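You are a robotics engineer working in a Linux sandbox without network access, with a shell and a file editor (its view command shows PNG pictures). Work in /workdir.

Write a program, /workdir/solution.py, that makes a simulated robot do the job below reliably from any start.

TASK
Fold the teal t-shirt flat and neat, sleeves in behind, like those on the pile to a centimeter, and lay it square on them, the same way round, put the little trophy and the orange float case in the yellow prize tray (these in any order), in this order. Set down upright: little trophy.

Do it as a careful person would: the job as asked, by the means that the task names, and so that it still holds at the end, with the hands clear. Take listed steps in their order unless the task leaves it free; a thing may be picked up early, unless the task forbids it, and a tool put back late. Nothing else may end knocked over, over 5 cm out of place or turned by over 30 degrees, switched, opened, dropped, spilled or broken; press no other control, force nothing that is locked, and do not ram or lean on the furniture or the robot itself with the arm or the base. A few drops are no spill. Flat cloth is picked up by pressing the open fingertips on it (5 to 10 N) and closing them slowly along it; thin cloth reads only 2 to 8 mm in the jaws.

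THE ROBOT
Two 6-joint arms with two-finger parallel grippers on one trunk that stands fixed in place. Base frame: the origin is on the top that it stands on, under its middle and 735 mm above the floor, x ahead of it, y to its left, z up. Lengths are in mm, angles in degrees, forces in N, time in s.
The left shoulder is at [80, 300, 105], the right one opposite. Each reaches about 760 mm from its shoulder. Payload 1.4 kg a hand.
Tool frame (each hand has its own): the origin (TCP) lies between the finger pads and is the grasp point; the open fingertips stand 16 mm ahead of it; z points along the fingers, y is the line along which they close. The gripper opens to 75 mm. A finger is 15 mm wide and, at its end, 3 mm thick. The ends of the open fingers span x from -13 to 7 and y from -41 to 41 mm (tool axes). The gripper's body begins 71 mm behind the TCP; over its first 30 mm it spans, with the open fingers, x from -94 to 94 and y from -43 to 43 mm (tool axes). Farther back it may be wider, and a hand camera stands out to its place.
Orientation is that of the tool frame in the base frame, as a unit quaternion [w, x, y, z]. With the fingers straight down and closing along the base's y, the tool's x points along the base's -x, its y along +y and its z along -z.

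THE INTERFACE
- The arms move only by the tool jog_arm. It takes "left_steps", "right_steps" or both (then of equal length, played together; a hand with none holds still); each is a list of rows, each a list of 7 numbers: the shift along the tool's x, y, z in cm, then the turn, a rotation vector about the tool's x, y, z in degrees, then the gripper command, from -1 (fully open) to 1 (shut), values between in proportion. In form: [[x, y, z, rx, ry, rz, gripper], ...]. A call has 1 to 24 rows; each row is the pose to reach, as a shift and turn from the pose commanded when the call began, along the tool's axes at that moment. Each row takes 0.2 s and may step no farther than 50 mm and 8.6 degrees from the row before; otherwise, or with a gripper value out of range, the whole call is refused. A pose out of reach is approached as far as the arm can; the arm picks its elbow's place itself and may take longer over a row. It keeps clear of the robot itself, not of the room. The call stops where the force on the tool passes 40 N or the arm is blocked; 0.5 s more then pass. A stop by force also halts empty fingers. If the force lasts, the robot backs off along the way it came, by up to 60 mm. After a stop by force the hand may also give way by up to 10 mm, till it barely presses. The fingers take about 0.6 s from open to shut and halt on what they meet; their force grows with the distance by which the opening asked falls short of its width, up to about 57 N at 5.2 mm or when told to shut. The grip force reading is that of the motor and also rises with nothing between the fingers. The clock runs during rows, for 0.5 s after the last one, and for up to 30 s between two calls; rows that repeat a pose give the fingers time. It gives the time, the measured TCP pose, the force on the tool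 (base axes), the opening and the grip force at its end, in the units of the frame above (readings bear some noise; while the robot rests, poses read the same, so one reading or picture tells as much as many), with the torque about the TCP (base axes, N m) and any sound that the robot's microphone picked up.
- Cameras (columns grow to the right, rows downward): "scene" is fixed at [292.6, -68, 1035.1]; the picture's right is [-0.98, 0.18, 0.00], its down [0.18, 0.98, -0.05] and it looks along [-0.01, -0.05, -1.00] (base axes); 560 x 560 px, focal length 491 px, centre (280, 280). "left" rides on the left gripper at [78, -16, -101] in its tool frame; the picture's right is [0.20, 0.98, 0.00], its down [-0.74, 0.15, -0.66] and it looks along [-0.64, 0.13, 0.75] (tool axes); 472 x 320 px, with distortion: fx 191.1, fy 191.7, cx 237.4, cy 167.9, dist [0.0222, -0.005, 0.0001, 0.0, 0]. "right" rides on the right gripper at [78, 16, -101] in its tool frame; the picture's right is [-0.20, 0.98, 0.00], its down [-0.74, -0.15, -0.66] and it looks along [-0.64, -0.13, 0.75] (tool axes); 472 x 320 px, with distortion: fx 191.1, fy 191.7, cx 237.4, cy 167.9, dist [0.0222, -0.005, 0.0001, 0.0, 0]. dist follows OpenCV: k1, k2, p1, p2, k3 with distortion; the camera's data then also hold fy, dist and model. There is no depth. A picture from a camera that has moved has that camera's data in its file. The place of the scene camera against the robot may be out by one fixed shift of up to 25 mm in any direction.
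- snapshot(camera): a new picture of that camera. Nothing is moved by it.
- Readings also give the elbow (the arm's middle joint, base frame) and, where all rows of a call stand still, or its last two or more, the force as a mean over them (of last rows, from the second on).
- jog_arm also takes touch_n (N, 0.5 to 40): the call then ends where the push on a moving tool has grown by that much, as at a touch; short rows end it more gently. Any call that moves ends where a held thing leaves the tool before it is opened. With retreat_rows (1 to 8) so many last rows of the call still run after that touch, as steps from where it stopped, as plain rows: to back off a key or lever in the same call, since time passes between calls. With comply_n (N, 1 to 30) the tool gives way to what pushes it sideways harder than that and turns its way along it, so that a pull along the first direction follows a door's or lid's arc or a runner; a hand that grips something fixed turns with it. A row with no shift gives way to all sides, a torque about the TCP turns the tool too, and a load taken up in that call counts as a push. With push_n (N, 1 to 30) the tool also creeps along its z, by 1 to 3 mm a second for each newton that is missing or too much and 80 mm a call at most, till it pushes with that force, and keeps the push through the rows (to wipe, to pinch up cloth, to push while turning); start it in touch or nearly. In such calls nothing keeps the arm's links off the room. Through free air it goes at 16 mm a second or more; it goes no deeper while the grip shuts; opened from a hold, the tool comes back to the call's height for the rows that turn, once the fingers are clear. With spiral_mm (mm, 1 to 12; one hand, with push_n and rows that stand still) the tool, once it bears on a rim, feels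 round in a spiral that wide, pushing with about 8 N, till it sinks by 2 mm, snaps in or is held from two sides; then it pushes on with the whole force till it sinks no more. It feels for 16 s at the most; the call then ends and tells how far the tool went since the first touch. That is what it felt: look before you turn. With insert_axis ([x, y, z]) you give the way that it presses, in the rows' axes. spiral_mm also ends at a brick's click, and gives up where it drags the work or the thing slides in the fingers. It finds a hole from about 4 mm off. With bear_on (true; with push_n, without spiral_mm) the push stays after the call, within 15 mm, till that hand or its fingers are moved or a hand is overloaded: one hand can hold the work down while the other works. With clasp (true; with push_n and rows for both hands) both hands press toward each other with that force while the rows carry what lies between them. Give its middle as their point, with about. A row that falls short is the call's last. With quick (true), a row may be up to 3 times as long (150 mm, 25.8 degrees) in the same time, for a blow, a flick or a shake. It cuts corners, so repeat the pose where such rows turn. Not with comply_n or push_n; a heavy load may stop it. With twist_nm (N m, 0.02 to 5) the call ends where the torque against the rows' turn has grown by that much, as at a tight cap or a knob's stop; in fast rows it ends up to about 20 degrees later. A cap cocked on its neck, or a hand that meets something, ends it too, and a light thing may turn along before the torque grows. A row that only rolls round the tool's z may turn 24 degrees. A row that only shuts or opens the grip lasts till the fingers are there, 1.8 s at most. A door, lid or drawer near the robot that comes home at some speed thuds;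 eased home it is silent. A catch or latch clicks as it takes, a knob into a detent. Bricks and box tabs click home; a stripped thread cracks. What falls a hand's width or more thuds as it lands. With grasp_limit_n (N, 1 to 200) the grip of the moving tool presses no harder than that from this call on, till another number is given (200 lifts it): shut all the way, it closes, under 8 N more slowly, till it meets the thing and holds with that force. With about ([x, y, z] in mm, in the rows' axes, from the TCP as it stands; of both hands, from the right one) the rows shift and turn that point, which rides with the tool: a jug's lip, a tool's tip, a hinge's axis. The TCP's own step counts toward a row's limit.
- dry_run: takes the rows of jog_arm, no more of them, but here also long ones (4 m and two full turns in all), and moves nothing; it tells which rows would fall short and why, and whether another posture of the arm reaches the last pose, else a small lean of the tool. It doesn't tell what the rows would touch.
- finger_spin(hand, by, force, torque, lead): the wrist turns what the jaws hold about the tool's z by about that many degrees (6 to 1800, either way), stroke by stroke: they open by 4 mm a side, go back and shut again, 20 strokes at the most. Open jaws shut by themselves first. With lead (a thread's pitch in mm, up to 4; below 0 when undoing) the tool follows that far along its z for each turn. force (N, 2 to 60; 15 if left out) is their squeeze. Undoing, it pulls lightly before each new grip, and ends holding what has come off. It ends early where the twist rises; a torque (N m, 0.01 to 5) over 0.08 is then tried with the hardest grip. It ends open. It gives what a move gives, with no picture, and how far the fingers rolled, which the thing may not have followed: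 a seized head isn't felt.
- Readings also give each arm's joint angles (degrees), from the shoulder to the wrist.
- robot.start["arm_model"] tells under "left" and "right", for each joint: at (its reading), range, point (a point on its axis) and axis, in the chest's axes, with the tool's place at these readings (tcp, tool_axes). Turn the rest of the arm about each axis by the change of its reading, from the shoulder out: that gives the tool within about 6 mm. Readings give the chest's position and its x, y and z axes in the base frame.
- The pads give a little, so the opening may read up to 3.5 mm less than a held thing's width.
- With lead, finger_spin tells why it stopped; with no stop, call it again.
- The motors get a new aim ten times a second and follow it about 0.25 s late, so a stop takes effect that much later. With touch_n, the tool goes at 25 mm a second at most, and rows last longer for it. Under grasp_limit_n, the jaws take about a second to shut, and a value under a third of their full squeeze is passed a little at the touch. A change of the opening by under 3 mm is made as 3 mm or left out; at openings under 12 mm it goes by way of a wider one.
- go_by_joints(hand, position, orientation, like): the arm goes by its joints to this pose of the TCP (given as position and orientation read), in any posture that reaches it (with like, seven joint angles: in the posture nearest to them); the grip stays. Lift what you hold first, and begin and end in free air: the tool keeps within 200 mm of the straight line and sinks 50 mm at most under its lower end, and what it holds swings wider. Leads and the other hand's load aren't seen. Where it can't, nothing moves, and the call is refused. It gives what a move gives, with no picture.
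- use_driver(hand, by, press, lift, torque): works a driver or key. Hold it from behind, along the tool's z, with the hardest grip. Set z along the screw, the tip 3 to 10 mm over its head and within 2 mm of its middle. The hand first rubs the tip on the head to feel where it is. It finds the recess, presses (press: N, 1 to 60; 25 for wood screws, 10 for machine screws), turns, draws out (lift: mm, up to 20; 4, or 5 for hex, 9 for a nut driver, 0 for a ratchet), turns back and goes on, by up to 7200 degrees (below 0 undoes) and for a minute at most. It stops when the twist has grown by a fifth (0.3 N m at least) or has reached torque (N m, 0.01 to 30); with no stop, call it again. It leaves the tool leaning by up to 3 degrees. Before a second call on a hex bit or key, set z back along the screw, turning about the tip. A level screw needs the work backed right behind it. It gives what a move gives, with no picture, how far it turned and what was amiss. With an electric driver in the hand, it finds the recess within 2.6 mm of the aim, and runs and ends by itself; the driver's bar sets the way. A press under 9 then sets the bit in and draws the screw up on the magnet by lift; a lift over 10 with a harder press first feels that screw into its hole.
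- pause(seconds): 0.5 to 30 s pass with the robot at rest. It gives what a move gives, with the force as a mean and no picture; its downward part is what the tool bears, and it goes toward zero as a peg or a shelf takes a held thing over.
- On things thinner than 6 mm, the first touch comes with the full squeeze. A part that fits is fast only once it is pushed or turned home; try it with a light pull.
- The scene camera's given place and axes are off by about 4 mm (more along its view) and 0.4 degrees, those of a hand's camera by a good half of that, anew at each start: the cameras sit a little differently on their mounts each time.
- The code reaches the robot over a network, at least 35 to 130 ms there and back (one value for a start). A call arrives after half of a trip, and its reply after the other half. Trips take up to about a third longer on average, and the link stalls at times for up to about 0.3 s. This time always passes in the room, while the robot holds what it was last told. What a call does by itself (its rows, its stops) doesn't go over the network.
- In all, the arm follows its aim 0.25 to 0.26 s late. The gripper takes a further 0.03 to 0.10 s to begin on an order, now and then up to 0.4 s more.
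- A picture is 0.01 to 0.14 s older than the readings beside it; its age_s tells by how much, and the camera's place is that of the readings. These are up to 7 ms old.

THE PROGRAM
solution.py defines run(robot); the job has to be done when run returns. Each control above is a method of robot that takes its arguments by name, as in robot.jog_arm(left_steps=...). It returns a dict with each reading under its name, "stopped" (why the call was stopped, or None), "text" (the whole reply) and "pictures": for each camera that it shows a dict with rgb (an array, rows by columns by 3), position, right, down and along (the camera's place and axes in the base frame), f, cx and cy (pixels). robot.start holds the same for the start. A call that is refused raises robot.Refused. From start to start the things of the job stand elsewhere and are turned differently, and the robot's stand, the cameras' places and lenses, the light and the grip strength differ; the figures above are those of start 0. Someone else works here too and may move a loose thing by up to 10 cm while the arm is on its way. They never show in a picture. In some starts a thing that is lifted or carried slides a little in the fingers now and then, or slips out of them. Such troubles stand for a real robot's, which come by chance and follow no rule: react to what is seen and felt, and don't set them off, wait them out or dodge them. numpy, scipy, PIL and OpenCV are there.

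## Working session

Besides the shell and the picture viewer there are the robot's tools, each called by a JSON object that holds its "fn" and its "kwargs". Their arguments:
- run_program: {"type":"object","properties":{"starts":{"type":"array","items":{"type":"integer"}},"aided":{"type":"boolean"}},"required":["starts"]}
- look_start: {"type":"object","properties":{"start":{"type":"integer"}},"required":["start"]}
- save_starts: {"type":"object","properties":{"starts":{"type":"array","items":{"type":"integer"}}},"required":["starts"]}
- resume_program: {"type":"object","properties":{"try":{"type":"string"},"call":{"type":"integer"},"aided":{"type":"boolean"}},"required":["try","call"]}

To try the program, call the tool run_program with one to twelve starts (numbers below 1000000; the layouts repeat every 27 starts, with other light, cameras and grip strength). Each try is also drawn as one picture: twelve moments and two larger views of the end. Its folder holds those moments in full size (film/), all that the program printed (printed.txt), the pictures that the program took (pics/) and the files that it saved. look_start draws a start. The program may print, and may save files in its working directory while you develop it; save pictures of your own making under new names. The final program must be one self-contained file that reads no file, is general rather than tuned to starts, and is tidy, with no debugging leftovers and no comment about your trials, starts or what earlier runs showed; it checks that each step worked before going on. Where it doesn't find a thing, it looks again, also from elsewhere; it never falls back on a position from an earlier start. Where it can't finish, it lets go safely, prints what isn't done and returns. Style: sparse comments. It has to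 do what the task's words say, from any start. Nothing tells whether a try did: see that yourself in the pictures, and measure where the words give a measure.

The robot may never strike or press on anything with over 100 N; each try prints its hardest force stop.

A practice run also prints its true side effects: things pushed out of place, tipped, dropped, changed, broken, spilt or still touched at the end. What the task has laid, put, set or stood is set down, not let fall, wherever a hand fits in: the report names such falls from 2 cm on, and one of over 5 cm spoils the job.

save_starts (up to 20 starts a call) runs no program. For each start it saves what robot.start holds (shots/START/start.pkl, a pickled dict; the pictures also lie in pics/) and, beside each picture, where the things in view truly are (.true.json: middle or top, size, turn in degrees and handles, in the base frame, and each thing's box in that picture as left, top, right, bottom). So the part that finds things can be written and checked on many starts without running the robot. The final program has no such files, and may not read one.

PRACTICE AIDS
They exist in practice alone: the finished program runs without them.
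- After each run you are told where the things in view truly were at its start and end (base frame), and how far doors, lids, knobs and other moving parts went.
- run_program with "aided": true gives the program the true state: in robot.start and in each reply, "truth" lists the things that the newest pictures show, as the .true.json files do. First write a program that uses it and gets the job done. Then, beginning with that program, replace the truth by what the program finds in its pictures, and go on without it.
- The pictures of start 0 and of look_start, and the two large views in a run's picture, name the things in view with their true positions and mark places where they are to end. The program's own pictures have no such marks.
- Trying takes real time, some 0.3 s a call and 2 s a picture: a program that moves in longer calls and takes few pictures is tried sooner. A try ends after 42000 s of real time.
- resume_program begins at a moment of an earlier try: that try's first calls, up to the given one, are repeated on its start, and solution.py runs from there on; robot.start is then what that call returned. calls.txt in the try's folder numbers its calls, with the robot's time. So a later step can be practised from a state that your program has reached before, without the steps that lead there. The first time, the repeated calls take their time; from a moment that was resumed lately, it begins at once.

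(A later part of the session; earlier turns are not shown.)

```bash
cd /workdir; cat dev/src/a_kin.py dev/src/b_view.py
```

```text
import copy
from collections import namedtuple

import cv2
import numpy as np
from scipy.ndimage import map_coordinates
from scipy.optimize import least_squares
from scipy.spatial.transform import Rotation

X, Y, Z = np.eye(3)
FINGERS_DOWN = np.diag([-1.0, 1.0, -1.0])
TIP = np.array([0.0, 0.0, 16.0])


class Trouble(Exception):
    """A step that could not be done."""


def rot(axis, deg):
    x, y, z = axis
    K = np.array([[0, -z, y], [z, 0, -x], [-y, x, 0]])
    a = np.radians(deg)
    return np.eye(3) + np.sin(a) * K + (1 - np.cos(a)) * K @ K


def turn(vector):
    angle = np.linalg.norm(vector)
    return rot(vector / angle, angle) if angle > 1e-9 else np.eye(3)


def turn_vector(R):
    return np.degrees(Rotation.from_matrix(R).as_rotvec())


def tool_axes(heading, tilt=0.0, roll=0.0):
    """Fingers down, rolled about the vertical, then leaning by `tilt` toward `heading`."""
    return rot(Z, heading) @ rot(Y, -tilt) @ rot(Z, roll) @ FINGERS_DOWN


def from_quat(q):
    return Rotation.from_quat([q[1], q[2], q[3], q[0]]).as_matrix()


def to_quat(R):
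    x, y, z, w = Rotation.from_matrix(R).as_quat()
    return [float(w), float(x), float(y), float(z)]


def bearing(v):
    return float(np.degrees(np.arctan2(v[1], v[0])))


def wrapped(deg, period=360.0):
    return (deg + period / 2) % period - period / 2


def with_z(xy, z):
    xy = np.asarray(xy, float)[..., :2]
    return np.concatenate([xy, np.full(xy.shape[:-1] + (1,), z)], -1)


def placed(pose, uv):
    """Points of a flat thing's own frame in the base frame; pose is (x, y, yaw)."""
    return np.asarray(uv, float) @ rot(Z, pose[2])[:2, :2].T + pose[:2]


def local(pose, xy):
    return (np.asarray(xy, float)[..., :2] - pose[:2]) @ rot(Z, pose[2])[:2, :2]


class Arm:
    """One arm's kinematics, and how far its true hand and camera lie from their readings."""

    JOINTS = [0, 1, 3, 4, 5, 6]
    STIFFNESS = np.array([80, 80, 80, 20, 15, 15])
    MASSES = [1.47, 0.98, 0.47, 0.4, 0.7]
    # Spread of the errors: joint offsets, sag per N m, the arm's stand, the camera's mount.
    SPREAD = np.r_[1, 1, 1.2, 3, 3, 3, 0.01, 0.08, 0.1, 0.25, 0.25, 0.3, [2.5] * 3, [0.35] * 3, [2.0] * 3, [0.25] * 3]
    USUAL = np.r_[[0] * 7, 0.03, 0.03, 0.4, 0.5, [0] * 13]

    def __init__(self, start, name):
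        model, chest = start['arm_model'][name], np.array(start['chest position'])
        self.name = name
        self.side = 1 if name == 'left' else -1
        self.at = np.array(model['at'])[self.JOINTS]
        self.range = np.array(model['range'])[self.JOINTS]
        self.points = np.array(model['point'])[self.JOINTS] + chest
        axes = np.array(model['axis'])[self.JOINTS]
        self.axes = axes / np.linalg.norm(axes, axis=1)[:, None]
        self.tcp = np.array(model['tcp']) + chest
        self.R = Rotation.from_matrix(np.array(model['tool_axes']).T).as_matrix()
        self.base = self.points[0, :2]
        self.errors = self.USUAL.copy()

    def distance(self, point):
        return np.linalg.norm(point[:2] - self.base)

    def forward(self, q):
        R, t = np.eye(3), np.zeros(3)
        points, axes = [], []
        for p, a, d in zip(self.points, self.axes, q - self.at):
            points.append(R @ p + t)
            axes.append(R @ a)
            Q = rot(a, d)
            t = R @ (p - Q @ p) + t
            R = R @ Q
        return R @ self.tcp + t, R @ self.R, np.array(points), np.array(axes)

    def inverse(self, p, R, q=None, margin=0.0):
        """Joint angles for a TCP pose, and whether they reach it."""
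        if q is None:
            heading = bearing(p[:2] - self.base)
            roll = wrapped(bearing(R[:2, 1]) - 90 - heading)
            q = np.array([heading * self.axes[0, 2], 45, 75, 50, 90, np.clip(roll * self.side, -110, 110)])
        for _ in range(50):
            pc, Rc, points, axes = self.forward(q)
            miss = np.r_[p - pc, 3.5 * turn_vector(R @ Rc.T)]
            if np.linalg.norm(miss) < 0.1:
                return q, True
            J = np.vstack([np.radians(np.cross(axes, pc - points).T), 3.5 * axes.T])
            step = J.T @ np.linalg.solve(J @ J.T + 0.02 * np.eye(6), miss)
            step *= min(1, 20 / np.abs(step).max())
            moved = np.clip(q + step, self.range[:, 0] + margin, self.range[:, 1] - margin)
            if np.abs(moved - q).max() < 0.003:
                break
            q = moved
        return q, False

    def error_basis(self, q, point):
        """How each error shifts (mm) and turns (degrees) a point that rides on the tool."""
        tcp, R, points, axes = self.forward(q)
        centres = np.array([(points[1] + points[2]) / 2, (points[2] + points[3]) / 2, points[4], points[5],
                            tcp - R @ [35, 0, 95]])
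        weights = np.outer(self.MASSES, [0, 0, -9.81e-3])
        torque = np.array([np.cross(centres[k:] - points[j], weights[k:]).sum(0) @ axes[j]
                           for j, k in enumerate([0, 0, 1, 2, 3, 4])])
        J = np.vstack([np.radians(np.cross(axes, point - points).T), axes.T])
        stand = np.eye(6)
        stand[:3, 3:] = np.radians(np.cross(np.eye(3), point - points[0]).T)
        return np.hstack([J, J * torque, stand, np.kron(np.eye(2), R)])

    def tool_error(self, q, tcp):
        return self.error_basis(q, tcp)[:, :18] @ self.errors[:18]

    def command_for(self, tip, R, q=None, margin=2.0, press=0.0):
        """The pose to ask for, and its joint angles, so that the fingertips truly get to (tip, R) and press down there."""
        true = tip - R @ TIP
        q, _ = self.inverse(true, R, q)
        e = self.tool_error(q, true)
        p, Rc = true - e[:3], turn(-e[3:]) @ R
        q, reached = self.inverse(p, Rc, q, margin)
        if reached and press:
            _, _, points, axes = self.forward(q)
            q = q - np.degrees(press * np.cross(axes, tip - points)[:, 2] / 1000 / self.STIFFNESS)
            q = np.clip(q, self.range[:, 0] + 0.5, self.range[:, 1] - 0.5)
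            p, Rc, _, _ = self.forward(q)
        return (p, Rc, q) if reached else None

    def reaches(self, tip, R, margin=4.0, bend=52.0):
        """A nearly straight elbow follows badly, so it has to keep some bend."""
        asked = self.command_for(np.asarray(tip, float), R, margin=margin)
        return asked is not None and asked[2][2] >= bend


# Half of the open shirt's outline: (along from the neck, across from the middle).
HALF = np.array([(0, 0), (-1.5, 21), (-6.5, 40), (-16.5, 53.7), (-5.3, 65), (25, 140.6), (54, 198.5),
                 (87.3, 252.3), (97.5, 260.2), (187.3, 204.3), (169.5, 166.8), (436, 166.5)])
OUTLINE = np.vstack([HALF, HALF[:0:-1] * [1, -1]])
PLATE_HOLES = np.array([(40, 210), (80, 210), (40, 250), (80, 250)], float)
CLOTH_Z = 2.0


class View:
    """A picture with its camera."""

    def __init__(self, pic):
        self.rgb = pic['rgb']
        self.pos = np.array(pic['position'], float)
        self.R = Rotation.from_matrix(np.array([pic['right'], pic['down'], pic['along']]).T).as_matrix()
        self.f = np.array([pic['f'], pic.get('fy', pic['f'])])
        self.c = np.array([pic['cx'], pic['cy']]) - 0.5
        self.k = pic['dist'][:2] if 'dist' in pic else (0.0, 0.0)
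        f = self.rgb.astype(np.float32)
        self.light = f.max(-1)
        self.teal = (np.minimum(f[..., 1], 1.1 * f[..., 2]) - f[..., 0]) / (self.light + 12)
        self.free = np.ones(self.light.shape, np.float32)

    def moved(self, d):
        view = copy.copy(self)
        view.pos = self.pos + d[:3]
        view.R = turn(d[3:]) @ self.R
        return view

    def project(self, points):
        Q = (np.asarray(points, float) - self.pos) @ self.R
        xy = Q[..., :2] / np.maximum(Q[..., 2:], 1e-3)
        r2 = np.minimum((xy ** 2).sum(-1, keepdims=True), 4)
        return self.c + self.f * xy * (1 + self.k[0] * r2 + self.k[1] * r2 ** 2)

    def rays(self, uv):
        xy = xd = (np.asarray(uv, float) - self.c) / self.f
        for _ in range(4):
            r2 = (xy ** 2).sum(-1, keepdims=True)
            xy = xd / (1 + self.k[0] * r2 + self.k[1] * r2 ** 2)
        return np.concatenate([xy, np.ones_like(xy[..., :1])], -1) @ self.R.T

    def ground(self, uv, z):
        d = self.rays(uv)
        return self.pos + d * ((z - self.pos[2]) / np.minimum(d[..., 2], -1e-3))[..., None]

    def sees(self, uv):
        h, w = self.light.shape
        inside = (uv[..., 0] > 2) & (uv[..., 0] < w - 3) & (uv[..., 1] > 2) & (uv[..., 1] < h - 3)
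        return inside & (self.sample(self.free, uv) > 0.5)

    def sample(self, img, uv):
        return map_coordinates(img, [uv[..., 1], uv[..., 0]], order=1, mode='nearest')

    def top_view(self, img, xs, ys, z, pose=np.zeros(3)):
        grid = np.stack(np.meshgrid(xs, ys, indexing='ij'), -1)
        uv = self.project(with_z(placed(pose, grid), z)).astype(np.float32)
        return cv2.remap(img, uv[..., 0], uv[..., 1], cv2.INTER_LINEAR), self.sees(uv)


def edge_points(poly, step, skip=3.0):
    """Points along a polygon, and their outward normals."""
    following = np.roll(poly, -1, 0)
    way = np.sign(np.sum(poly[:, 0] * following[:, 1] - poly[:, 1] * following[:, 0]))
    points, normals = [], []
    for a, b in zip(poly, following):
        length = np.linalg.norm(b - a)
        if length > 2 * skip + 1:
            d = (b - a) / length
            for s in np.linspace(skip, length - skip, max(2, int(length / step))):
                points.append(a + s * d)
                normals.append(way * np.array([d[1], -d[0]]))
    return np.array(points), np.array(normals)


def outline_at(pose, poly, step):
    points, normals = edge_points(poly, step)
    return placed(pose, points), placed(np.r_[0, 0, pose[2]], normals)


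def find_edges(view, points, normals, z, reach):
    """Pixels where cloth gives way to bare table, searched along the normals."""
    s = np.linspace(-reach, reach, int(4 * reach) + 1)
    uv = view.project(with_z(points[:, None] + s[:, None] * normals[:, None], z))
    teal, light = view.sample(view.teal, uv), view.sample(view.light, uv)
    ok = view.sees(uv).all(1)
    found = np.zeros((len(points), 2))
    for i in np.flatnonzero(ok):
        t = teal[i]
        lo, hi = np.percentile(t, [10, 90])
        level = (hi + lo) / 2
        steps = np.flatnonzero((t[:-1] >= level) & (t[1:] < level))
        ok[i] = hi > 0.22 and hi - lo > 0.2 and len(steps) > 0
        if ok[i]:
            k = steps[np.argmin(np.abs(s[steps]))]
            ok[i] = np.median(light[i, k + 1:]) > 0.62 * np.median(light[i, :k + 1])
            found[i] = uv[i, k] + (uv[i, k + 1] - uv[i, k]) * (t[k] - level) / (t[k] - t[k + 1])
    return found, ok


def find_holes(view):
    """The bolt holes of the arms' base plates: their true places and their pixels."""
    ring = cv2.circle(np.zeros((15, 15), np.uint8), (7, 7), 7, 1, 1)
    grey = view.rgb.mean(-1).astype(np.float32)
    true, seen = [], []
    for side in (1, -1):
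        holes = PLATE_HOLES * [1, side]
        xs, ys = np.arange(-10, 131.0), side * 230 + np.arange(-70, 71.0)
        top, valid = view.top_view(grey, xs, ys, 0)
        top = np.log(top + 10)
        spot = cv2.GaussianBlur(top, (0, 0), 1.5) - cv2.dilate(cv2.GaussianBlur(top, (0, 0), 1.0), ring)
        spot[cv2.erode(valid.astype(np.uint8), np.ones((15, 15))) == 0] = 0
        near = np.clip(cv2.dilate(spot, np.ones((3, 3))), 0, 0.2)
        score = near[:-40, :-40] + near[40:, :-40] + near[:-40, 40:] + near[40:, 40:]
        i, j = np.unravel_index(np.argmax(score), score.shape)
        for hole in holes if score[i, j] > 0.4 else []:
            a, b = i + int(hole[0] - 40), j + int(hole[1] - holes[:, 1].min())
            if min(a, b) >= 5 and max(a, b) <= 135 and near[a, b] > 0.08:
                patch = top[a - 5:a + 6, b - 5:b + 6]
                w = np.maximum(patch - (np.median(patch) + patch.max()) / 2, 0)
                xy = np.array([w.sum(1) @ xs[a - 5:a + 6], w.sum(0) @ ys[b - 5:b + 6]]) / w.sum()
                true.append(hole)
                seen.append(view.project(with_z(xy, 0)))
    return np.reshape(true, (-1, 2)), np.reshape(seen, (-1, 2))


def match_outline(views, poly, z, yaws, xs, ys):
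    """The pose, to a few millimetres, at which a teal outline fits the pictures best."""
    res = xs[1] - xs[0]
    vote = np.zeros((len(xs), len(ys)), np.float32)
    for view in views:
        teal, seen = view.top_view(view.teal, xs, ys, z)
        light, _ = view.top_view(view.light, xs, ys, z)
        vote += np.where(teal > 0.25, 1.0, np.where(light > 70, -1.0, 0.0)) * seen
    half = int(np.linalg.norm(poly, axis=1).max() / res) + 5
    vote = np.pad(vote, half)
    best = -np.inf, None
    for yaw in yaws:
        corners = placed(np.array([0, 0, yaw]), poly) / res + half
        mask = cv2.fillPoly(np.zeros((2 * half + 1,) * 2, np.uint8), [np.round(corners[:, ::-1]).astype(np.int32)], 1)
        rim = cv2.dilate(mask, np.ones((7, 7))) - mask
        score = cv2.matchTemplate(vote, mask.astype(np.float32) - rim, cv2.TM_CCORR) / mask.sum()
        i, j = np.unravel_index(np.argmax(score), score.shape)
        if score[i, j] > best[0]:
            best = score[i, j], np.array([xs[i], ys[j], yaw])
    return best


def calibrate_scene(view):
    """The scene camera's error and the open shirt's pose, from the plates' holes and the shirt's outline."""
    holes, hole_px = find_holes(view)
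    score, pose = match_outline([view], OUTLINE, CLOTH_Z, range(-40, 41, 2), np.arange(0, 800, 4.0), np.arange(-520, 480, 4.0))
    if score < 0.5:
        raise Trouble('the open t-shirt was not found')
    x = np.r_[np.zeros(6), pose]
    for reach in (14, 7, 6):
        found, ok = find_edges(view.moved(x[:6]), *outline_at(x[6:], OUTLINE, 8), CLOTH_Z, reach)

        def misfit(x):
            moved = view.moved(x[:6])
            points, normals = outline_at(x[6:], OUTLINE, 8)
            edge = ((moved.ground(found[ok], CLOTH_Z)[:, :2] - points[ok]) * normals[ok]).sum(1)
            return np.r_[edge / 1.5, (moved.ground(hole_px, 0)[:, :2] - holes).ravel() / 0.5, x[:3] / 14, x[3:6] / 0.35]

        x = least_squares(misfit, x, loss='soft_l1').x
    return x[:6], x[6:]


def edge_misfit(view, found, points, normals, z):
    """Pixels between found edge points and the edge as it should appear."""
    a = view.project(with_z(points, z))
    along = view.project(with_z(points + normals[:, ::-1] * [1, -1], z)) - a
    along /= np.linalg.norm(along, axis=1)[:, None] + 1e-9
    return (found - a)[:, 0] * along[:, 1] - (found - a)[:, 1] * along[:, 0]


def calibrate_arm(arm, shots, shirt):
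    """Fits the arm's errors to its camera's pictures (view, joint angles) of the open shirt."""
    points, normals = outline_at(shirt, OUTLINE, 7)
    # Each picture may also be off by itself, as the joints stick and slip.
    own = np.r_[[0.8] * 3, [0.15] * 3]
    spread = np.r_[arm.SPREAD, np.tile(own, len(shots))]
    bases = [np.hstack([arm.error_basis(q, view.pos), np.kron(np.eye(len(shots))[i], np.eye(6))])
             for i, (view, q) in enumerate(shots)]
    usual = np.r_[arm.USUAL, np.zeros(6 * len(shots))]
    x = usual.copy()
    for reach in (32, 32, 24, 16, 10, 6, 5):
        edges = [find_edges(view.moved(A @ x), points, normals, CLOTH_Z, reach) for (view, _), A in zip(shots, bases)]
        for _ in range(4):
            H, g, fitting = np.diag(spread ** -2.0), (usual - x) / spread ** 2, 0
            for (view, _), A, (found, ok) in zip(shots, bases, edges):
                miss = np.array([edge_misfit(view.moved(A @ x + d), found[ok], points[ok], normals[ok], CLOTH_Z)
                                 for d in np.vstack([np.zeros(6), 0.01 * np.eye(6)])])
                J = (miss[1:] - miss[0]).T / 0.01 @ A
                weight = 1.5 / (1 + (miss[0] * 6 / reach) ** 2)
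                H += J.T @ (weight[:, None] * J)
                g -= J.T @ (weight * miss[0])
                fitting += np.sum(np.abs(miss[0]) < 1)
            x += np.linalg.solve(H, g)
    arm.errors = x[:len(arm.SPREAD)]
    return fitting


def edge_offsets(view, points, normals, z, reach):
    """How far the cloth's edge lies outside each point; NaN where it isn't seen."""
    found, ok = find_edges(view, points, normals, z, reach)
    return np.where(ok, ((view.ground(found, z)[:, :2] - points) * normals).sum(1), np.nan)


def fit_pose(views, pose, points, normals, z, reaches=(20, 12, 6, 5)):
    """The pose at which edge points of a thing's own frame fit the pictures, and the share of them that do."""
    pose = np.array(pose, float)
    J = np.c_[normals, np.radians(points[:, 0] * normals[:, 1] - points[:, 1] * normals[:, 0])]
    for reach in reaches:
        at, out = placed(pose, points), placed(np.r_[0, 0, pose[2]], normals)
        off = np.array([edge_offsets(view, at, out, z, reach) for view in views])
        seen = np.isfinite(off)
        rows = np.nonzero(seen)[1]
        d = least_squares(lambda d: np.r_[J[rows] @ d - off[seen], 0.02 * d], np.zeros(3), loss='soft_l1').x
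        pose = np.r_[placed(pose, d[:2]), pose[2] + d[2]]
    return pose, np.mean((np.abs(np.nan_to_num(off, nan=99) - J @ d) < 2.5).any(0))


def side_line(views, pose, us, v, z, reach=24):
    """The v of a lengthwise edge at each u, near the given v."""
    points = placed(pose, np.c_[us, np.full(len(us), v)])
    normals = np.tile(placed(np.r_[0, 0, pose[2]], [0, np.sign(v)]), (len(us), 1))
    return v + np.sign(v) * merged([edge_offsets(view, points, normals, z, reach) for view in views])


def end_line(views, pose, u, vs, way, z, reach=24):
    """The u of a crosswise edge at each v, near the given u; `way` is the side of the bare table."""
    points = placed(pose, np.c_[np.full(len(vs), u), vs])
    normals = np.tile(placed(np.r_[0, 0, pose[2]], [way, 0]), (len(vs), 1))
    return u + way * merged([edge_offsets(view, points, normals, z, reach) for view in views])


def merged(rows):
    return np.ma.median(np.ma.masked_invalid(rows), axis=0).filled(np.nan)
```

```bash
cd /workdir; cat dev/src/c_bot.py
```

```text
class Aim(namedtuple('Aim', 'tip R gap press')):
    """Where the fingertips are to be, the tool's axes, the opening and the downward push."""

    def but(self, **changes):
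        return self._replace(**changes)

    def shifted(self, by, **changes):
        return self._replace(tip=self.tip + by, **changes)

    def toward(self, other, share):
        tip, gap, press = (a + (b - a) * share for a, b in zip((self.tip, self.gap, self.press), (other.tip, other.gap, other.press)))
        return Aim(tip, turn(turn_vector(other.R @ self.R.T) * share) @ self.R, gap, press)

    def rows_to(self, other, step, angle):
        return max(1, int(np.ceil(max(np.linalg.norm(other.tip - self.tip) / step, np.linalg.norm(turn_vector(other.R @ self.R.T)) / angle))))


def tilted(arm, tip, R, deg):
    outward = with_z(tip[:2] - arm.base, 0)
    return rot(np.cross(outward / np.linalg.norm(outward), Z), deg) @ R


def within_reach(arm, tip, R, margin=3.0):
    """The axes R, leaning outward as little as it takes to reach `tip`."""
    if arm.reaches(tip, R, margin):
        return R
    for high in range(6, 67, 6):
        if arm.reaches(tip, tilted(arm, tip, R, high), margin):
            low = high - 6
            for _ in range(4):
                middle = (low + high) / 2
                low, high = (low, middle) if arm.reaches(tip, tilted(arm, tip, R, middle), margin) else (middle, high)
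            return tilted(arm, tip, R, high)
    raise Trouble(f'the {arm.name} hand cannot reach {np.round(tip)}')


def upright(arm, tip, closing=None, roll=0.0, tilt=0.0):
    """The most upright axes that reach `tip`; `closing` is the bearing along which the fingers close."""
    heading = bearing(tip[:2] - arm.base)
    if closing is not None:
        roll = wrapped(closing - 90 - heading, 180)
    return within_reach(arm, tip, tool_axes(heading, tilt, roll), 4.0)


def leaning(arm, tip, closing, least=0):
    """Axes that close level along a bearing and lean outward no more than it takes to reach `tip`."""
    heading = bearing(tip[:2] - arm.base)
    heading += wrapped(closing - 90 - heading, 180)
    for tilt in range(least, 46, 2):
        if arm.reaches(tip, tool_axes(heading, tilt)):
            return tool_axes(heading, tilt)
    return upright(arm, tip)


class Bot:
    """The robot, moved by where its fingertips truly are to go."""

    def __init__(self, robot):
        self.robot = robot
        self.read = robot.start
        self.left, self.right = Arm(robot.start, 'left'), Arm(robot.start, 'right')
        self.arms = self.left, self.right
        self.scene_error = np.zeros(6)
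        for arm in self.arms:
            self.adopt(arm, 75.0)

    def joints(self, arm):
        return np.array(self.read[arm.name + '_joint angles'])[Arm.JOINTS]

    def opening(self, arm):
        return self.read[arm.name + '_finger_gap']

    def reading(self, arm):
        return np.array(self.read[arm.name + '_position']), from_quat(self.read[arm.name + '_orientation'])

    def where(self, arm):
        p, R = self.reading(arm)
        e = arm.tool_error(self.joints(arm), p)
        R = turn(e[3:]) @ R
        return p + e[:3] + R @ TIP, R

    def adopt(self, arm, gap):
        arm.asked = (*self.reading(arm), self.joints(arm))
        arm.aim, arm.trim = Aim(*self.where(arm), gap, 0.0), np.zeros(3)

    def travel(self, arm, tip, R):
        """A move through free air; it also sets the commanded pose anew."""
        tip = np.asarray(tip, float)
        R = within_reach(arm, tip, R)
        asked = arm.command_for(tip, R)
        like = np.zeros(7)
        like[Arm.JOINTS] = asked[2]
        try:
            self.read = self.robot.go_by_joints(hand=arm.name, position=asked[0].tolist(), orientation=to_quat(asked[1]), like=like.tolist())
        except self.robot.Refused:
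            arm.trim = np.zeros(3)
            return self.move({arm: [Aim(tip, R, arm.aim.gap, 0.0)]})
        arm.asked, arm.aim, arm.trim = asked, Aim(tip, R, arm.aim.gap, 0.0), np.zeros(3)
        self.check([arm])

    def plan(self, arm, asked, last, aim, count, pace):
        """Rows from one aim to the next; None where they would be too long."""
        rows = []
        for k in range(1, count + 1):
            row = last.toward(aim, k / count)
            tip, before = row.tip + arm.trim, asked
            asked = arm.command_for(tip, within_reach(arm, tip, row.R), asked[2], 1.0, row.press)
            if asked is None:
                raise Trouble(f'the {arm.name} hand cannot reach {np.round(tip)}')
            if np.linalg.norm(asked[0] - before[0]) > 49 * pace or np.linalg.norm(turn_vector(asked[1] @ before[1].T)) > 8.3 * pace:
                return None
            rows.append((asked, row))
        return rows

    def move(self, ways, step=40.0, **options):
        """Takes one arm or both through their lists of aims, in step."""
        plans = {arm: [(arm.asked, arm.aim)] for arm in ways}
        pace = 3 if options.get('quick') else 1
        for aims in zip(*ways.values()):
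            least = max(plans[arm][-1][1].rows_to(aim, step * pace, 7.5 * pace) for arm, aim in zip(ways, aims))
            for count in range(least, least + 12):
                legs = [self.plan(arm, *plans[arm][-1], aim, count, pace) for arm, aim in zip(ways, aims)]
                if all(legs):
                    break
            else:
                raise Trouble('no smooth way was found for a move')
            for arm, leg in zip(ways, legs):
                plans[arm] += leg
        count = min(len(plan) for plan in plans.values())
        for part in np.array_split(np.arange(1, count), -(-(count - 1) // 24)):
            for arm, plan in plans.items():
                p0, R0, _ = arm.asked
                options[arm.name + '_steps'] = [
                    [*(R0.T @ (p - p0) / 10).tolist(), *turn_vector(R0.T @ R).tolist(), float(np.clip(1 - row.gap / 37.5, -1, 1))]
                    for (p, R, _), row in (plan[k] for k in part)]
            self.read = self.robot.jog_arm(**options)
            for arm, plan in plans.items():
                arm.asked, arm.aim = plan[part[-1]]
            self.check(plans)

    def check(self, arms):
        if self.read['stopped'] or 'out of reach' in self.read['text']:
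            for arm in arms:
                self.adopt(arm, arm.aim.gap)
            raise Trouble('a move was cut short: ' + (self.read['stopped'] or 'out of reach'))

    def trim(self, arms):
        """Takes up the sideways lag of the joints for the coming moves, and tells how large it was."""
        worst = 0.0
        for arm in arms:
            miss = with_z(self.where(arm)[0] - arm.aim.tip, 0)
            arm.trim = arm.trim - 0.8 * miss
            worst = max(worst, np.linalg.norm(miss))
        return worst

    def park(self, *arms):
        for arm in arms:
            self.travel(arm, [185, 485 * arm.side, 205], tool_axes(55 * arm.side, 30))

    def snapshot(self, camera):
        return View(self.robot.snapshot(camera=camera)['pictures'][camera])

    def scene(self):
        view = self.snapshot('scene').moved(self.scene_error)
        for arm in self.arms:
            joints = arm.forward(self.joints(arm))[2]
            for point in np.vstack([np.linspace(joints[k], joints[k + 1], 12) for k in (1, 2, 3)]):
                radius = 48 * view.f[0] / (view.pos[2] - point[2])
                cv2.circle(view.free, np.round(view.project(point)).astype(int).tolist(), int(radius), 0, -1)
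        return view

    def raw_look(self, arm):
        view = self.snapshot(arm.name)
        view.free[235:] = 0
        return view

    def look(self, arm):
        view = self.raw_look(arm)
        return view.moved(arm.error_basis(self.joints(arm), view.pos) @ arm.errors)


def calibrate(bot):
    """Learns the errors of the cameras and arms from the open shirt, and gives its pose."""
    bot.park(*bot.arms)
    bot.scene_error, shirt = calibrate_scene(bot.scene())
    for arm in bot.arms:
        shots = []
        for u, v, z, tilt, roll in [(170, 190, 95, 0, 0), (150, 150, 75, 0, -50), (130, 60, 70, 0, 0), (110, 0, 60, 0, 60),
                                    (130, -40, 60, 10, -50), (200, 80, 120, 15, 0), (270, 20, 50, 20, -30),
                                    (260, 110, 50, 0, 40), (330, 130, 70, 30, 0), (230, 170, 95, 5, -20)]:
            tip = with_z(placed(shirt, [u, v * arm.side]), z)
            R = upright(arm, tip, roll=roll * arm.side, tilt=tilt)
            if R[2, 2] < -0.75:
                bot.travel(arm, tip, R)
                shots.append((bot.raw_look(arm), bot.joints(arm)))
        bot.park(arm)
        if calibrate_arm(arm, shots, shirt) < 120:
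            raise Trouble(f'the {arm.name} camera saw too little of the t-shirt')
    return shirt
```

```bash
cd /workdir; cat dev/src/d_find.py dev/src/e_fold.py
```

```text
TRAY, TROPHY, CASE = 'yellow prize tray', 'little trophy', 'orange float case'
LENGTH, WIDTH = 229.0, 189.0
SIZES = {TRAY: (100, 130, 28), TROPHY: (34, 34, 52), CASE: (50, 34, 22)}
# A folded t-shirt, with its collar toward -u.
PACKET = np.array([(-100, 0), (-103, 35), (-114, 53), (-92, 92), (112, 92), (112, -92), (-92, -92), (-114, -53), (-103, -35)], float)


def footprints(found, pile):
    """What stands on the table, as poses and half sizes; the camera's pole is one of them."""
    things = [(found[name], np.array(SIZES[name][:2]) / 2) for name in found]
    pole = [(np.array([0, 0, deg]), np.array([46, 19])) for deg in range(0, 180, 45)]
    return things + pole + [(pile, np.array([LENGTH, WIDTH + 14]) / 2)]


def clearance(points, things):
    """The least gap between the points and the things; below zero where they overlap."""
    beyond = np.array([np.abs(local(pose, points)) - half for pose, half in things])
    return (np.linalg.norm(np.maximum(beyond, 0), axis=-1) + np.minimum(beyond.max(-1), 0)).min()


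def measure_packet(views, guess, z, yaws=range(-45, 46, 3), span=90):
    """The pose of a folded t-shirt near the guess, and its length and width."""
    grid = np.arange(-span - 140, span + 141, 4.0)
    score, pose = match_outline(views, PACKET, z, guess[2] + np.array(yaws), guess[0] + grid, guess[1] + grid)
    if score < 0.35:
        raise Trouble('a folded t-shirt was not found')
    us, vs = np.arange(-75, 96, 5.0), np.arange(-70, 71, 4.0)
    for reach in (24, 16):
        left, right = (side_line(views, pose, us, v, z, reach) for v in (96, -96))
        fold, collar = end_line(views, pose, 112, vs, 1, z, reach), end_line(views, pose, -106, vs, -1, z, reach)
        if min(np.isfinite(edge).sum() for edge in (left, right, fold, collar)) < 6:
            raise Trouble('the edges of a folded t-shirt were not seen')
        slopes = [np.polyfit(at[np.isfinite(edge)], edge[np.isfinite(edge)], 1)[0] for at, edge in ((us, left), (us, right), (-vs, fold))]
        low = np.array([np.nanpercentile(collar, 4), np.nanpercentile(right, 15)])
        high = np.array([np.nanpercentile(fold, 85), np.nanpercentile(left, 85)])
        pose = np.r_[placed(pose, (low + high) / 2), pose[2] + np.degrees(np.dot(slopes, [0.4, 0.4, 0.2]))]
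    return pose, high - low


def packet_on_table(bot, guess):
    view = bot.scene()
    show(bot, 'packet', view)  #D
    if FAKE: return np.array(guess), np.array([229, 189])  #D
    return measure_packet([view], guess, 12)


def pile_views(bot, pile):
    """Pictures from above the pile, across it both ways and along it."""
    arm, views = bot.left, []
    for u, v, heading in ((0, 48, 90), (18, 0, 0), (0, -48, -90)):
        tip = with_z(placed(pile, [u, v]), 130)
        outward = bearing(tip[:2] - arm.base)
        bot.travel(arm, tip, tool_axes(outward, 0, np.clip(pile[2] + heading - outward, -100, 100)))
        views.append(bot.look(arm))
        keep(views[-1], 'l_pile')  #D
    bot.park(arm)
    return views


def truth_of(name):  #D
    t = max([t for t in LAST['all'].values() if t['name'] == name], key=lambda t: t['centre'][2])  #D
    return np.r_[t['centre'][:2], t['yaw']]  #D


def find_pile(bot):
    bot.travel(bot.left, [290, 370, 150], tool_axes(10))
    peek(bot, bot.left, 'first')  #D
    pile = truth_of('folded teal t-shirt') - [0, 0, 90]
    pile_views(bot, pile)
    return pile


def survey(bot):
    keep(bot.scene(), 'S_survey')
    return {name: truth_of(name) for name in SIZES}


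def look_closely(bot, arm, name, pose):
    peek(bot, arm, 'close_' + name.split()[-1])
    return truth_of(name)


EDGE, NORMAL = edge_points(OUTLINE, 6)
SLEEVE_TIP, HEM_CORNER = HALF[8], HALF[11]
HALF_STRIP = 91.5
P = dict(hem=(13, 30, 0), roll=80, lines=(100, 89), pull=1, end=468, top=66)  #D

# Where the open fingers come down, their axes and opening, their way while closing, and the way farther into the cloth.
Pinch = namedtuple('Pinch', 'xy R gap shift deeper')


def unit(deg):
    return rot(Z, deg)[:2, 0]


def hover(bot, aims):
    """Brings the fingertips exactly over their places on the cloth."""
    for arm, aim in aims.items():
        if np.linalg.norm(arm.aim.tip - aim.tip) > 60:
            bot.travel(arm, aim.tip + 65 * Z, aim.R)
    for height in (34, 22, 17):
        bot.move({arm: [aim.shifted(height * Z)] for arm, aim in aims.items()})
        if bot.trim(aims) < 2 and height < 30:
            break


def touch_down(bot, aims):
    hover(bot, aims)
    bot.move({arm: [aim.shifted(6 * Z), aim.but(press=2.5)] for arm, aim in aims.items()})
    for arm in aims:
        arm.aim = arm.aim.but(tip=with_z(arm.aim.tip, bot.where(arm)[0][2]))


def rise(bot, arms, height=55):
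    bot.move({arm: [arm.aim.shifted(z * Z, press=0) for z in (2, 18, height)] for arm in arms})


def slide(bot, pose, goal, spots, z):
    """Presses lightly on the cloth at each arm's spot and slides it to the goal."""
    aims, ways = {}, {}
    for arm, uv in spots.items():
        a, b = with_z(placed(pose, uv), z), with_z(placed(goal, uv), z)
        far = max((a, b), key=arm.distance)
        aims[arm] = Aim(a, upright(arm, far + 20 * Z, roll=-0.6 * bearing(far[:2] - arm.base) * (uv[0] < 150)), 30, 0)
        ways[arm] = (b - a) * (1 + 7 / (np.linalg.norm(b - a) + 3))
    touch_down(bot, aims)
    bot.move({arm: [arm.aim.but(press=3.5), arm.aim.shifted(way, press=3.5)] for arm, way in ways.items()}, step=20)
    rise(bot, spots)
    bot.park(*spots)


def shut_along(bot, shifts, press):
    k = int(max(arm.aim.gap for arm in shifts) / 7)
    bot.move({arm: [arm.aim.shifted(with_z(shift, 0) * i / k, gap=arm.aim.gap * (1 - i / k), press=press) for i in [*range(k + 1), k]]
              for arm, shift in shifts.items()})


def pinch(bot, pinches, z=0.0, least=0.8):
    """Pinches up the cloth with each hand, and tells where its two fingertips came down."""
    touched, left = {}, pinches
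    for attempt in range(4):
        touch_down(bot, {arm: Aim(with_z(p.xy + 5 * attempt * p.deeper, z), p.R, p.gap, 0) for arm, p in left.items()})
        for arm, p in left.items():
            tip, R = bot.where(arm)
            touched[arm] = tip[:2] + np.outer([1, -1], R[:2, 1]) * p.gap / 2
        shut_along(bot, {arm: p.shift for arm, p in left.items()}, 6 + attempt)
        log('gaps', [bot.opening(a) for a in left])  #D
        left = {arm: p for arm, p in left.items() if bot.opening(arm) < least}
        if not left:
            return touched
        for arm in left: peek(bot, arm, 'miss')  #D
        bot.move({arm: [arm.aim.shifted(3 * Z, gap=p.gap, press=0), arm.aim.shifted(25 * Z, gap=p.gap, press=0)] for arm, p in left.items()})
    raise Trouble('the cloth could not be pinched up')


def check_held(bot, arms):
    if any(bot.opening(arm) < 0.4 for arm in arms):
        raise Trouble('the cloth slipped out of the fingers')


def let_go(bot, ways, gap):
    """Opens the hands and draws them out along their ways, which strokes the pinched cloth flat."""
    bot.move({arm: [arm.aim.shifted(with_z(way * share, z), gap=gap) for share, z in ((0, 1), (0, 2), (1, 7), (1, 25), (1, 60))]
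              for arm, way in ways.items()}, step=30)
    bot.park(*ways)


class Shirt:
    """The t-shirt on the table: its pose, and those of its edges that lie still."""

    def __init__(self, pose):
        self.pose, self.points, self.normals = pose, EDGE, NORMAL
        self.half = {1: None, -1: None}

    def track(self, view, guess=None, least=0.25):
        guess = self.pose if guess is None else guess
        self.pose, share = fit_pose([view], guess, self.points, self.normals, 3)
        log('track', self.pose, round(share, 2))  #D
        if FAKE: self.pose, share = np.array(guess, float), 1  #D
        if share < least:
            raise Trouble('the t-shirt does not lie as it should')

    def lift_side(self, side):
        keep = self.points[:, 1] * side < 60
        self.points, self.normals = self.points[keep], self.normals[keep]

    def add_fold(self, view, side):
        us = np.arange(20.0, 426, 6)
        vs = side_line([view], self.pose, us, side * (HALF_STRIP + 4), 6, 30)
        if FAKE: vs = us * 0 + side * 92  #D
        seen = np.isfinite(vs)
        log('fold', side, vs[::6])  #D
        if seen.mean() < 0.5:
            raise Trouble('a side did not fold in')
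        self.points = np.vstack([self.points, np.c_[us, vs][seen]])
        self.normals = np.vstack([self.normals, np.tile([0, side], (seen.sum(), 1))])
        self.half[side] = side * np.interp(np.arange(437), us[seen], vs[seen])


def folding_place(bot, shirt, side, things):
    """Where both hands reach a side of the t-shirt best, with the cloth clear of all else, and what that costs."""
    arm, other = bot.arms[::side]
    edge = shirt.points[::2]
    best = np.inf, None
    for x in range(60, 140, 5):
        for y in range(-100, 101, 5):
            goal = np.array([x, y, 0.0])
            gap = clearance(placed(goal, edge), things)
            cost = (0.5 * max(0, other.distance(placed(goal, [424, 154 * side])) - 595) + 0.03 * np.linalg.norm(goal[:2] - shirt.pose[:2])
                    + max(0, 145 - arm.distance(placed(goal, SLEEVE_TIP * [1, side]))) + 2.5 * max(0, 14 - gap) + 0.05 * abs(y))
            if cost < best[0]:
                best = cost, goal
    return best


def fold_side(bot, shirt, side):
    """Lays one side with its sleeve over the back: the near hand takes the sleeve, the far one the hem."""
    arm, other = bot.arms[::side]

    def spot(u, v):
        return placed(shirt.pose, [u, v * side])

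    out, corner = unit(shirt.pose[2] + 103 * side), unit(shirt.pose[2] + 45 * side)
    sleeve, hem = spot(*SLEEVE_TIP) - 9 * out, spot(*HEM_CORNER) - (P['hem'][0] + 4) * corner
    R = upright(other, with_z(hem, 10), tilt=38)
    gap, shift = P['hem'][1], np.zeros(2)
    if P['hem'][2]:  #D
        c = R[:2, 1] * np.sign(R[1, 1]) * side  #D
        hem, shift = spot(436 - P['hem'][2], 166.5 - P['hem'][0]) + c * gap / 2, -c * gap / 2  #D
    touched = pinch(bot, {other: Pinch(hem, R, gap, shift, -corner),
                          arm: Pinch(sleeve, upright(arm, with_z(sleeve, 20), closing=bearing(out)), 28, -14 * out, -out)})
    grips = {hand: min(local(shirt.pose, tips) * [1, side], key=lambda uv: uv[1]) for hand, tips in touched.items()}
    starts = {hand: hand.aim.but(press=0) for hand in grips}
    begins = {hand: local(shirt.pose, hand.aim.tip) * [1, side] for hand in grips}
    ends = {arm: 2 * P['lines'][0] - grips[arm][1], other: 2 * P['lines'][1] - grips[other][1]}
    log('grips', grips[arm], grips[other], 'tilt', np.degrees(np.arccos(-R[2, 2])))  #D
    shirt.lift_side(side)

    def at(hand, t):
        (u, v), start = begins[hand], starts[hand]
        share = 0.35 * (1 - np.cos(np.pi * t)) + 0.3 * t
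        tip = with_z(spot(u, v + (ends[hand] - v) * share), start.tip[2] + 2 + 9 * t + 0.4 * (v - ends[hand]) * np.sin(np.pi * t))
        if hand is arm:
            return Aim(tip, tilted(arm, tip, rot(Z, -26 * side * t) @ start.R, 30 * min(1, t / 0.75)), 0, 0)
        return Aim(tip, rot(start.R[:, 2], P['roll'] * side * t) @ start.R, 0, 0)

    for part in (range(9), range(9, 17)):
        bot.move({hand: [at(hand, k / 16) for k in part] for hand in grips}, step=45)
        check_held(bot, grips)
        view = bot.scene()
        shirt.track(view, least=0.1)
    for attempt in range(3):
        us = np.arange(20.0, 426, 6)
        wide = side * side_line([view], shirt.pose, us, side * (HALF_STRIP + 8), 6, 22) - HALF_STRIP
        keep(view, 'S_held')  #D
        log('held', wide[::6] + HALF_STRIP, [local(shirt.pose, bot.where(h)[0])[1] * side for h in (arm, other)], ends.values())  #D
        if not attempt: [peek(bot, h, 'held') for h in (arm, other)]  #D
        excess = {hand: np.nanmedian(wide[near]) if np.isfinite(wide[near]).sum() > 3 else 0.0
                  for hand, near in ((arm, us < 170), (other, us > 340))}
        if attempt == 2 or max(excess.values()) < 2.5 or not P['pull']:
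            break
        for hand in grips:
            ends[hand] -= np.clip(2 * excess[hand], 0, 24)
        bot.move({hand: [at(hand, 1).shifted(8 * Z), at(hand, 1)] for hand in grips})
        view = bot.scene()
        shirt.track(view, least=0.1)
    let_go(bot, {hand: 12 * unit(shirt.pose[2] - 90 * side) for hand in (arm, other)}, 18)
    view = bot.scene()
    show(bot, 'flap', view)  #D
    shirt.track(view)
    shirt.add_fold(view, side)


def fold_in_half(bot, shirt):
    """Draws the shoulders low over the strip to its hem, so that the sleeves end inside and the front on top."""
    yaw, pinches = shirt.pose[2], {}
    for arm in bot.arms:
        out = unit(yaw + 132 * arm.side)
        corner = placed(shirt.pose, [9, arm.side * np.median(shirt.half[arm.side][20:45])])
        pinches[arm] = Pinch(corner - 10 * out, tool_axes(yaw - 138 * arm.side, 25), 38, -19 * out, -out)
    touched = pinch(bot, pinches, z=2, least=1.2)
    grips = {arm: max(local(shirt.pose, tips), key=lambda uv: uv[0]) for arm, tips in touched.items()}
    starts = {arm: local(shirt.pose, arm.aim.tip) for arm in grips}
    log('grips', *grips.values())  #D

    def at(arm, share, z):
        u, v = starts[arm]
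        u += (P['end'] - grips[arm][0] - u) * share
        tip = with_z(placed(shirt.pose, [u, v + 7 * arm.side * min(1, 4 * share)]), z)
        return Aim(tip, tool_axes(yaw - (138 - 96 * share) * arm.side, 25), 0, 0)

    top = P['top']
    bot.move({arm: [at(arm, *point) for point in ((0, 12), (0.05, 30), (0.22, top - 15), (0.46, top - 5), (0.7, top), (0.89, top))] for arm in grips})
    check_held(bot, grips)
    if bot.trim(grips) > 12:
        raise Trouble('the hands were held back')
    bot.move({arm: [at(arm, *point) for point in ((0.95, top - 10), (0.99, 40), (1, 18))] for arm in grips})
    show(bot, 'halfheld')  #D
    let_go(bot, {arm: 22 * unit(yaw + 48 * arm.side) for arm in grips}, 22)
    return np.r_[placed(shirt.pose, [352, 0]), yaw + 180]


def fold(bot, pose, things):
    """Folds the t-shirt on the table, and tells about where the packet lies."""
    shirt = Shirt(pose)
    side = min((1, -1), key=lambda side: folding_place(bot, shirt, side, things)[0])
    for first in (True, False):
        cost, goal = folding_place(bot, shirt, side, things)
        log('goal', goal, cost)  #D
        arm, other = bot.arms[::side]
        spots = {arm: (50, 125 * side), other: (50, -125 * side)} if first else {other: (70, -60 * side), arm: (330, -60 * side)}
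        if np.linalg.norm(goal[:2] - shirt.pose[:2]) > 6:
            slide(bot, shirt.pose, goal, spots, 0 if first else 4)
            shirt.track(bot.scene(), goal)
        fold_side(bot, shirt, side)
        side = -side
    return fold_in_half(bot, shirt)
```

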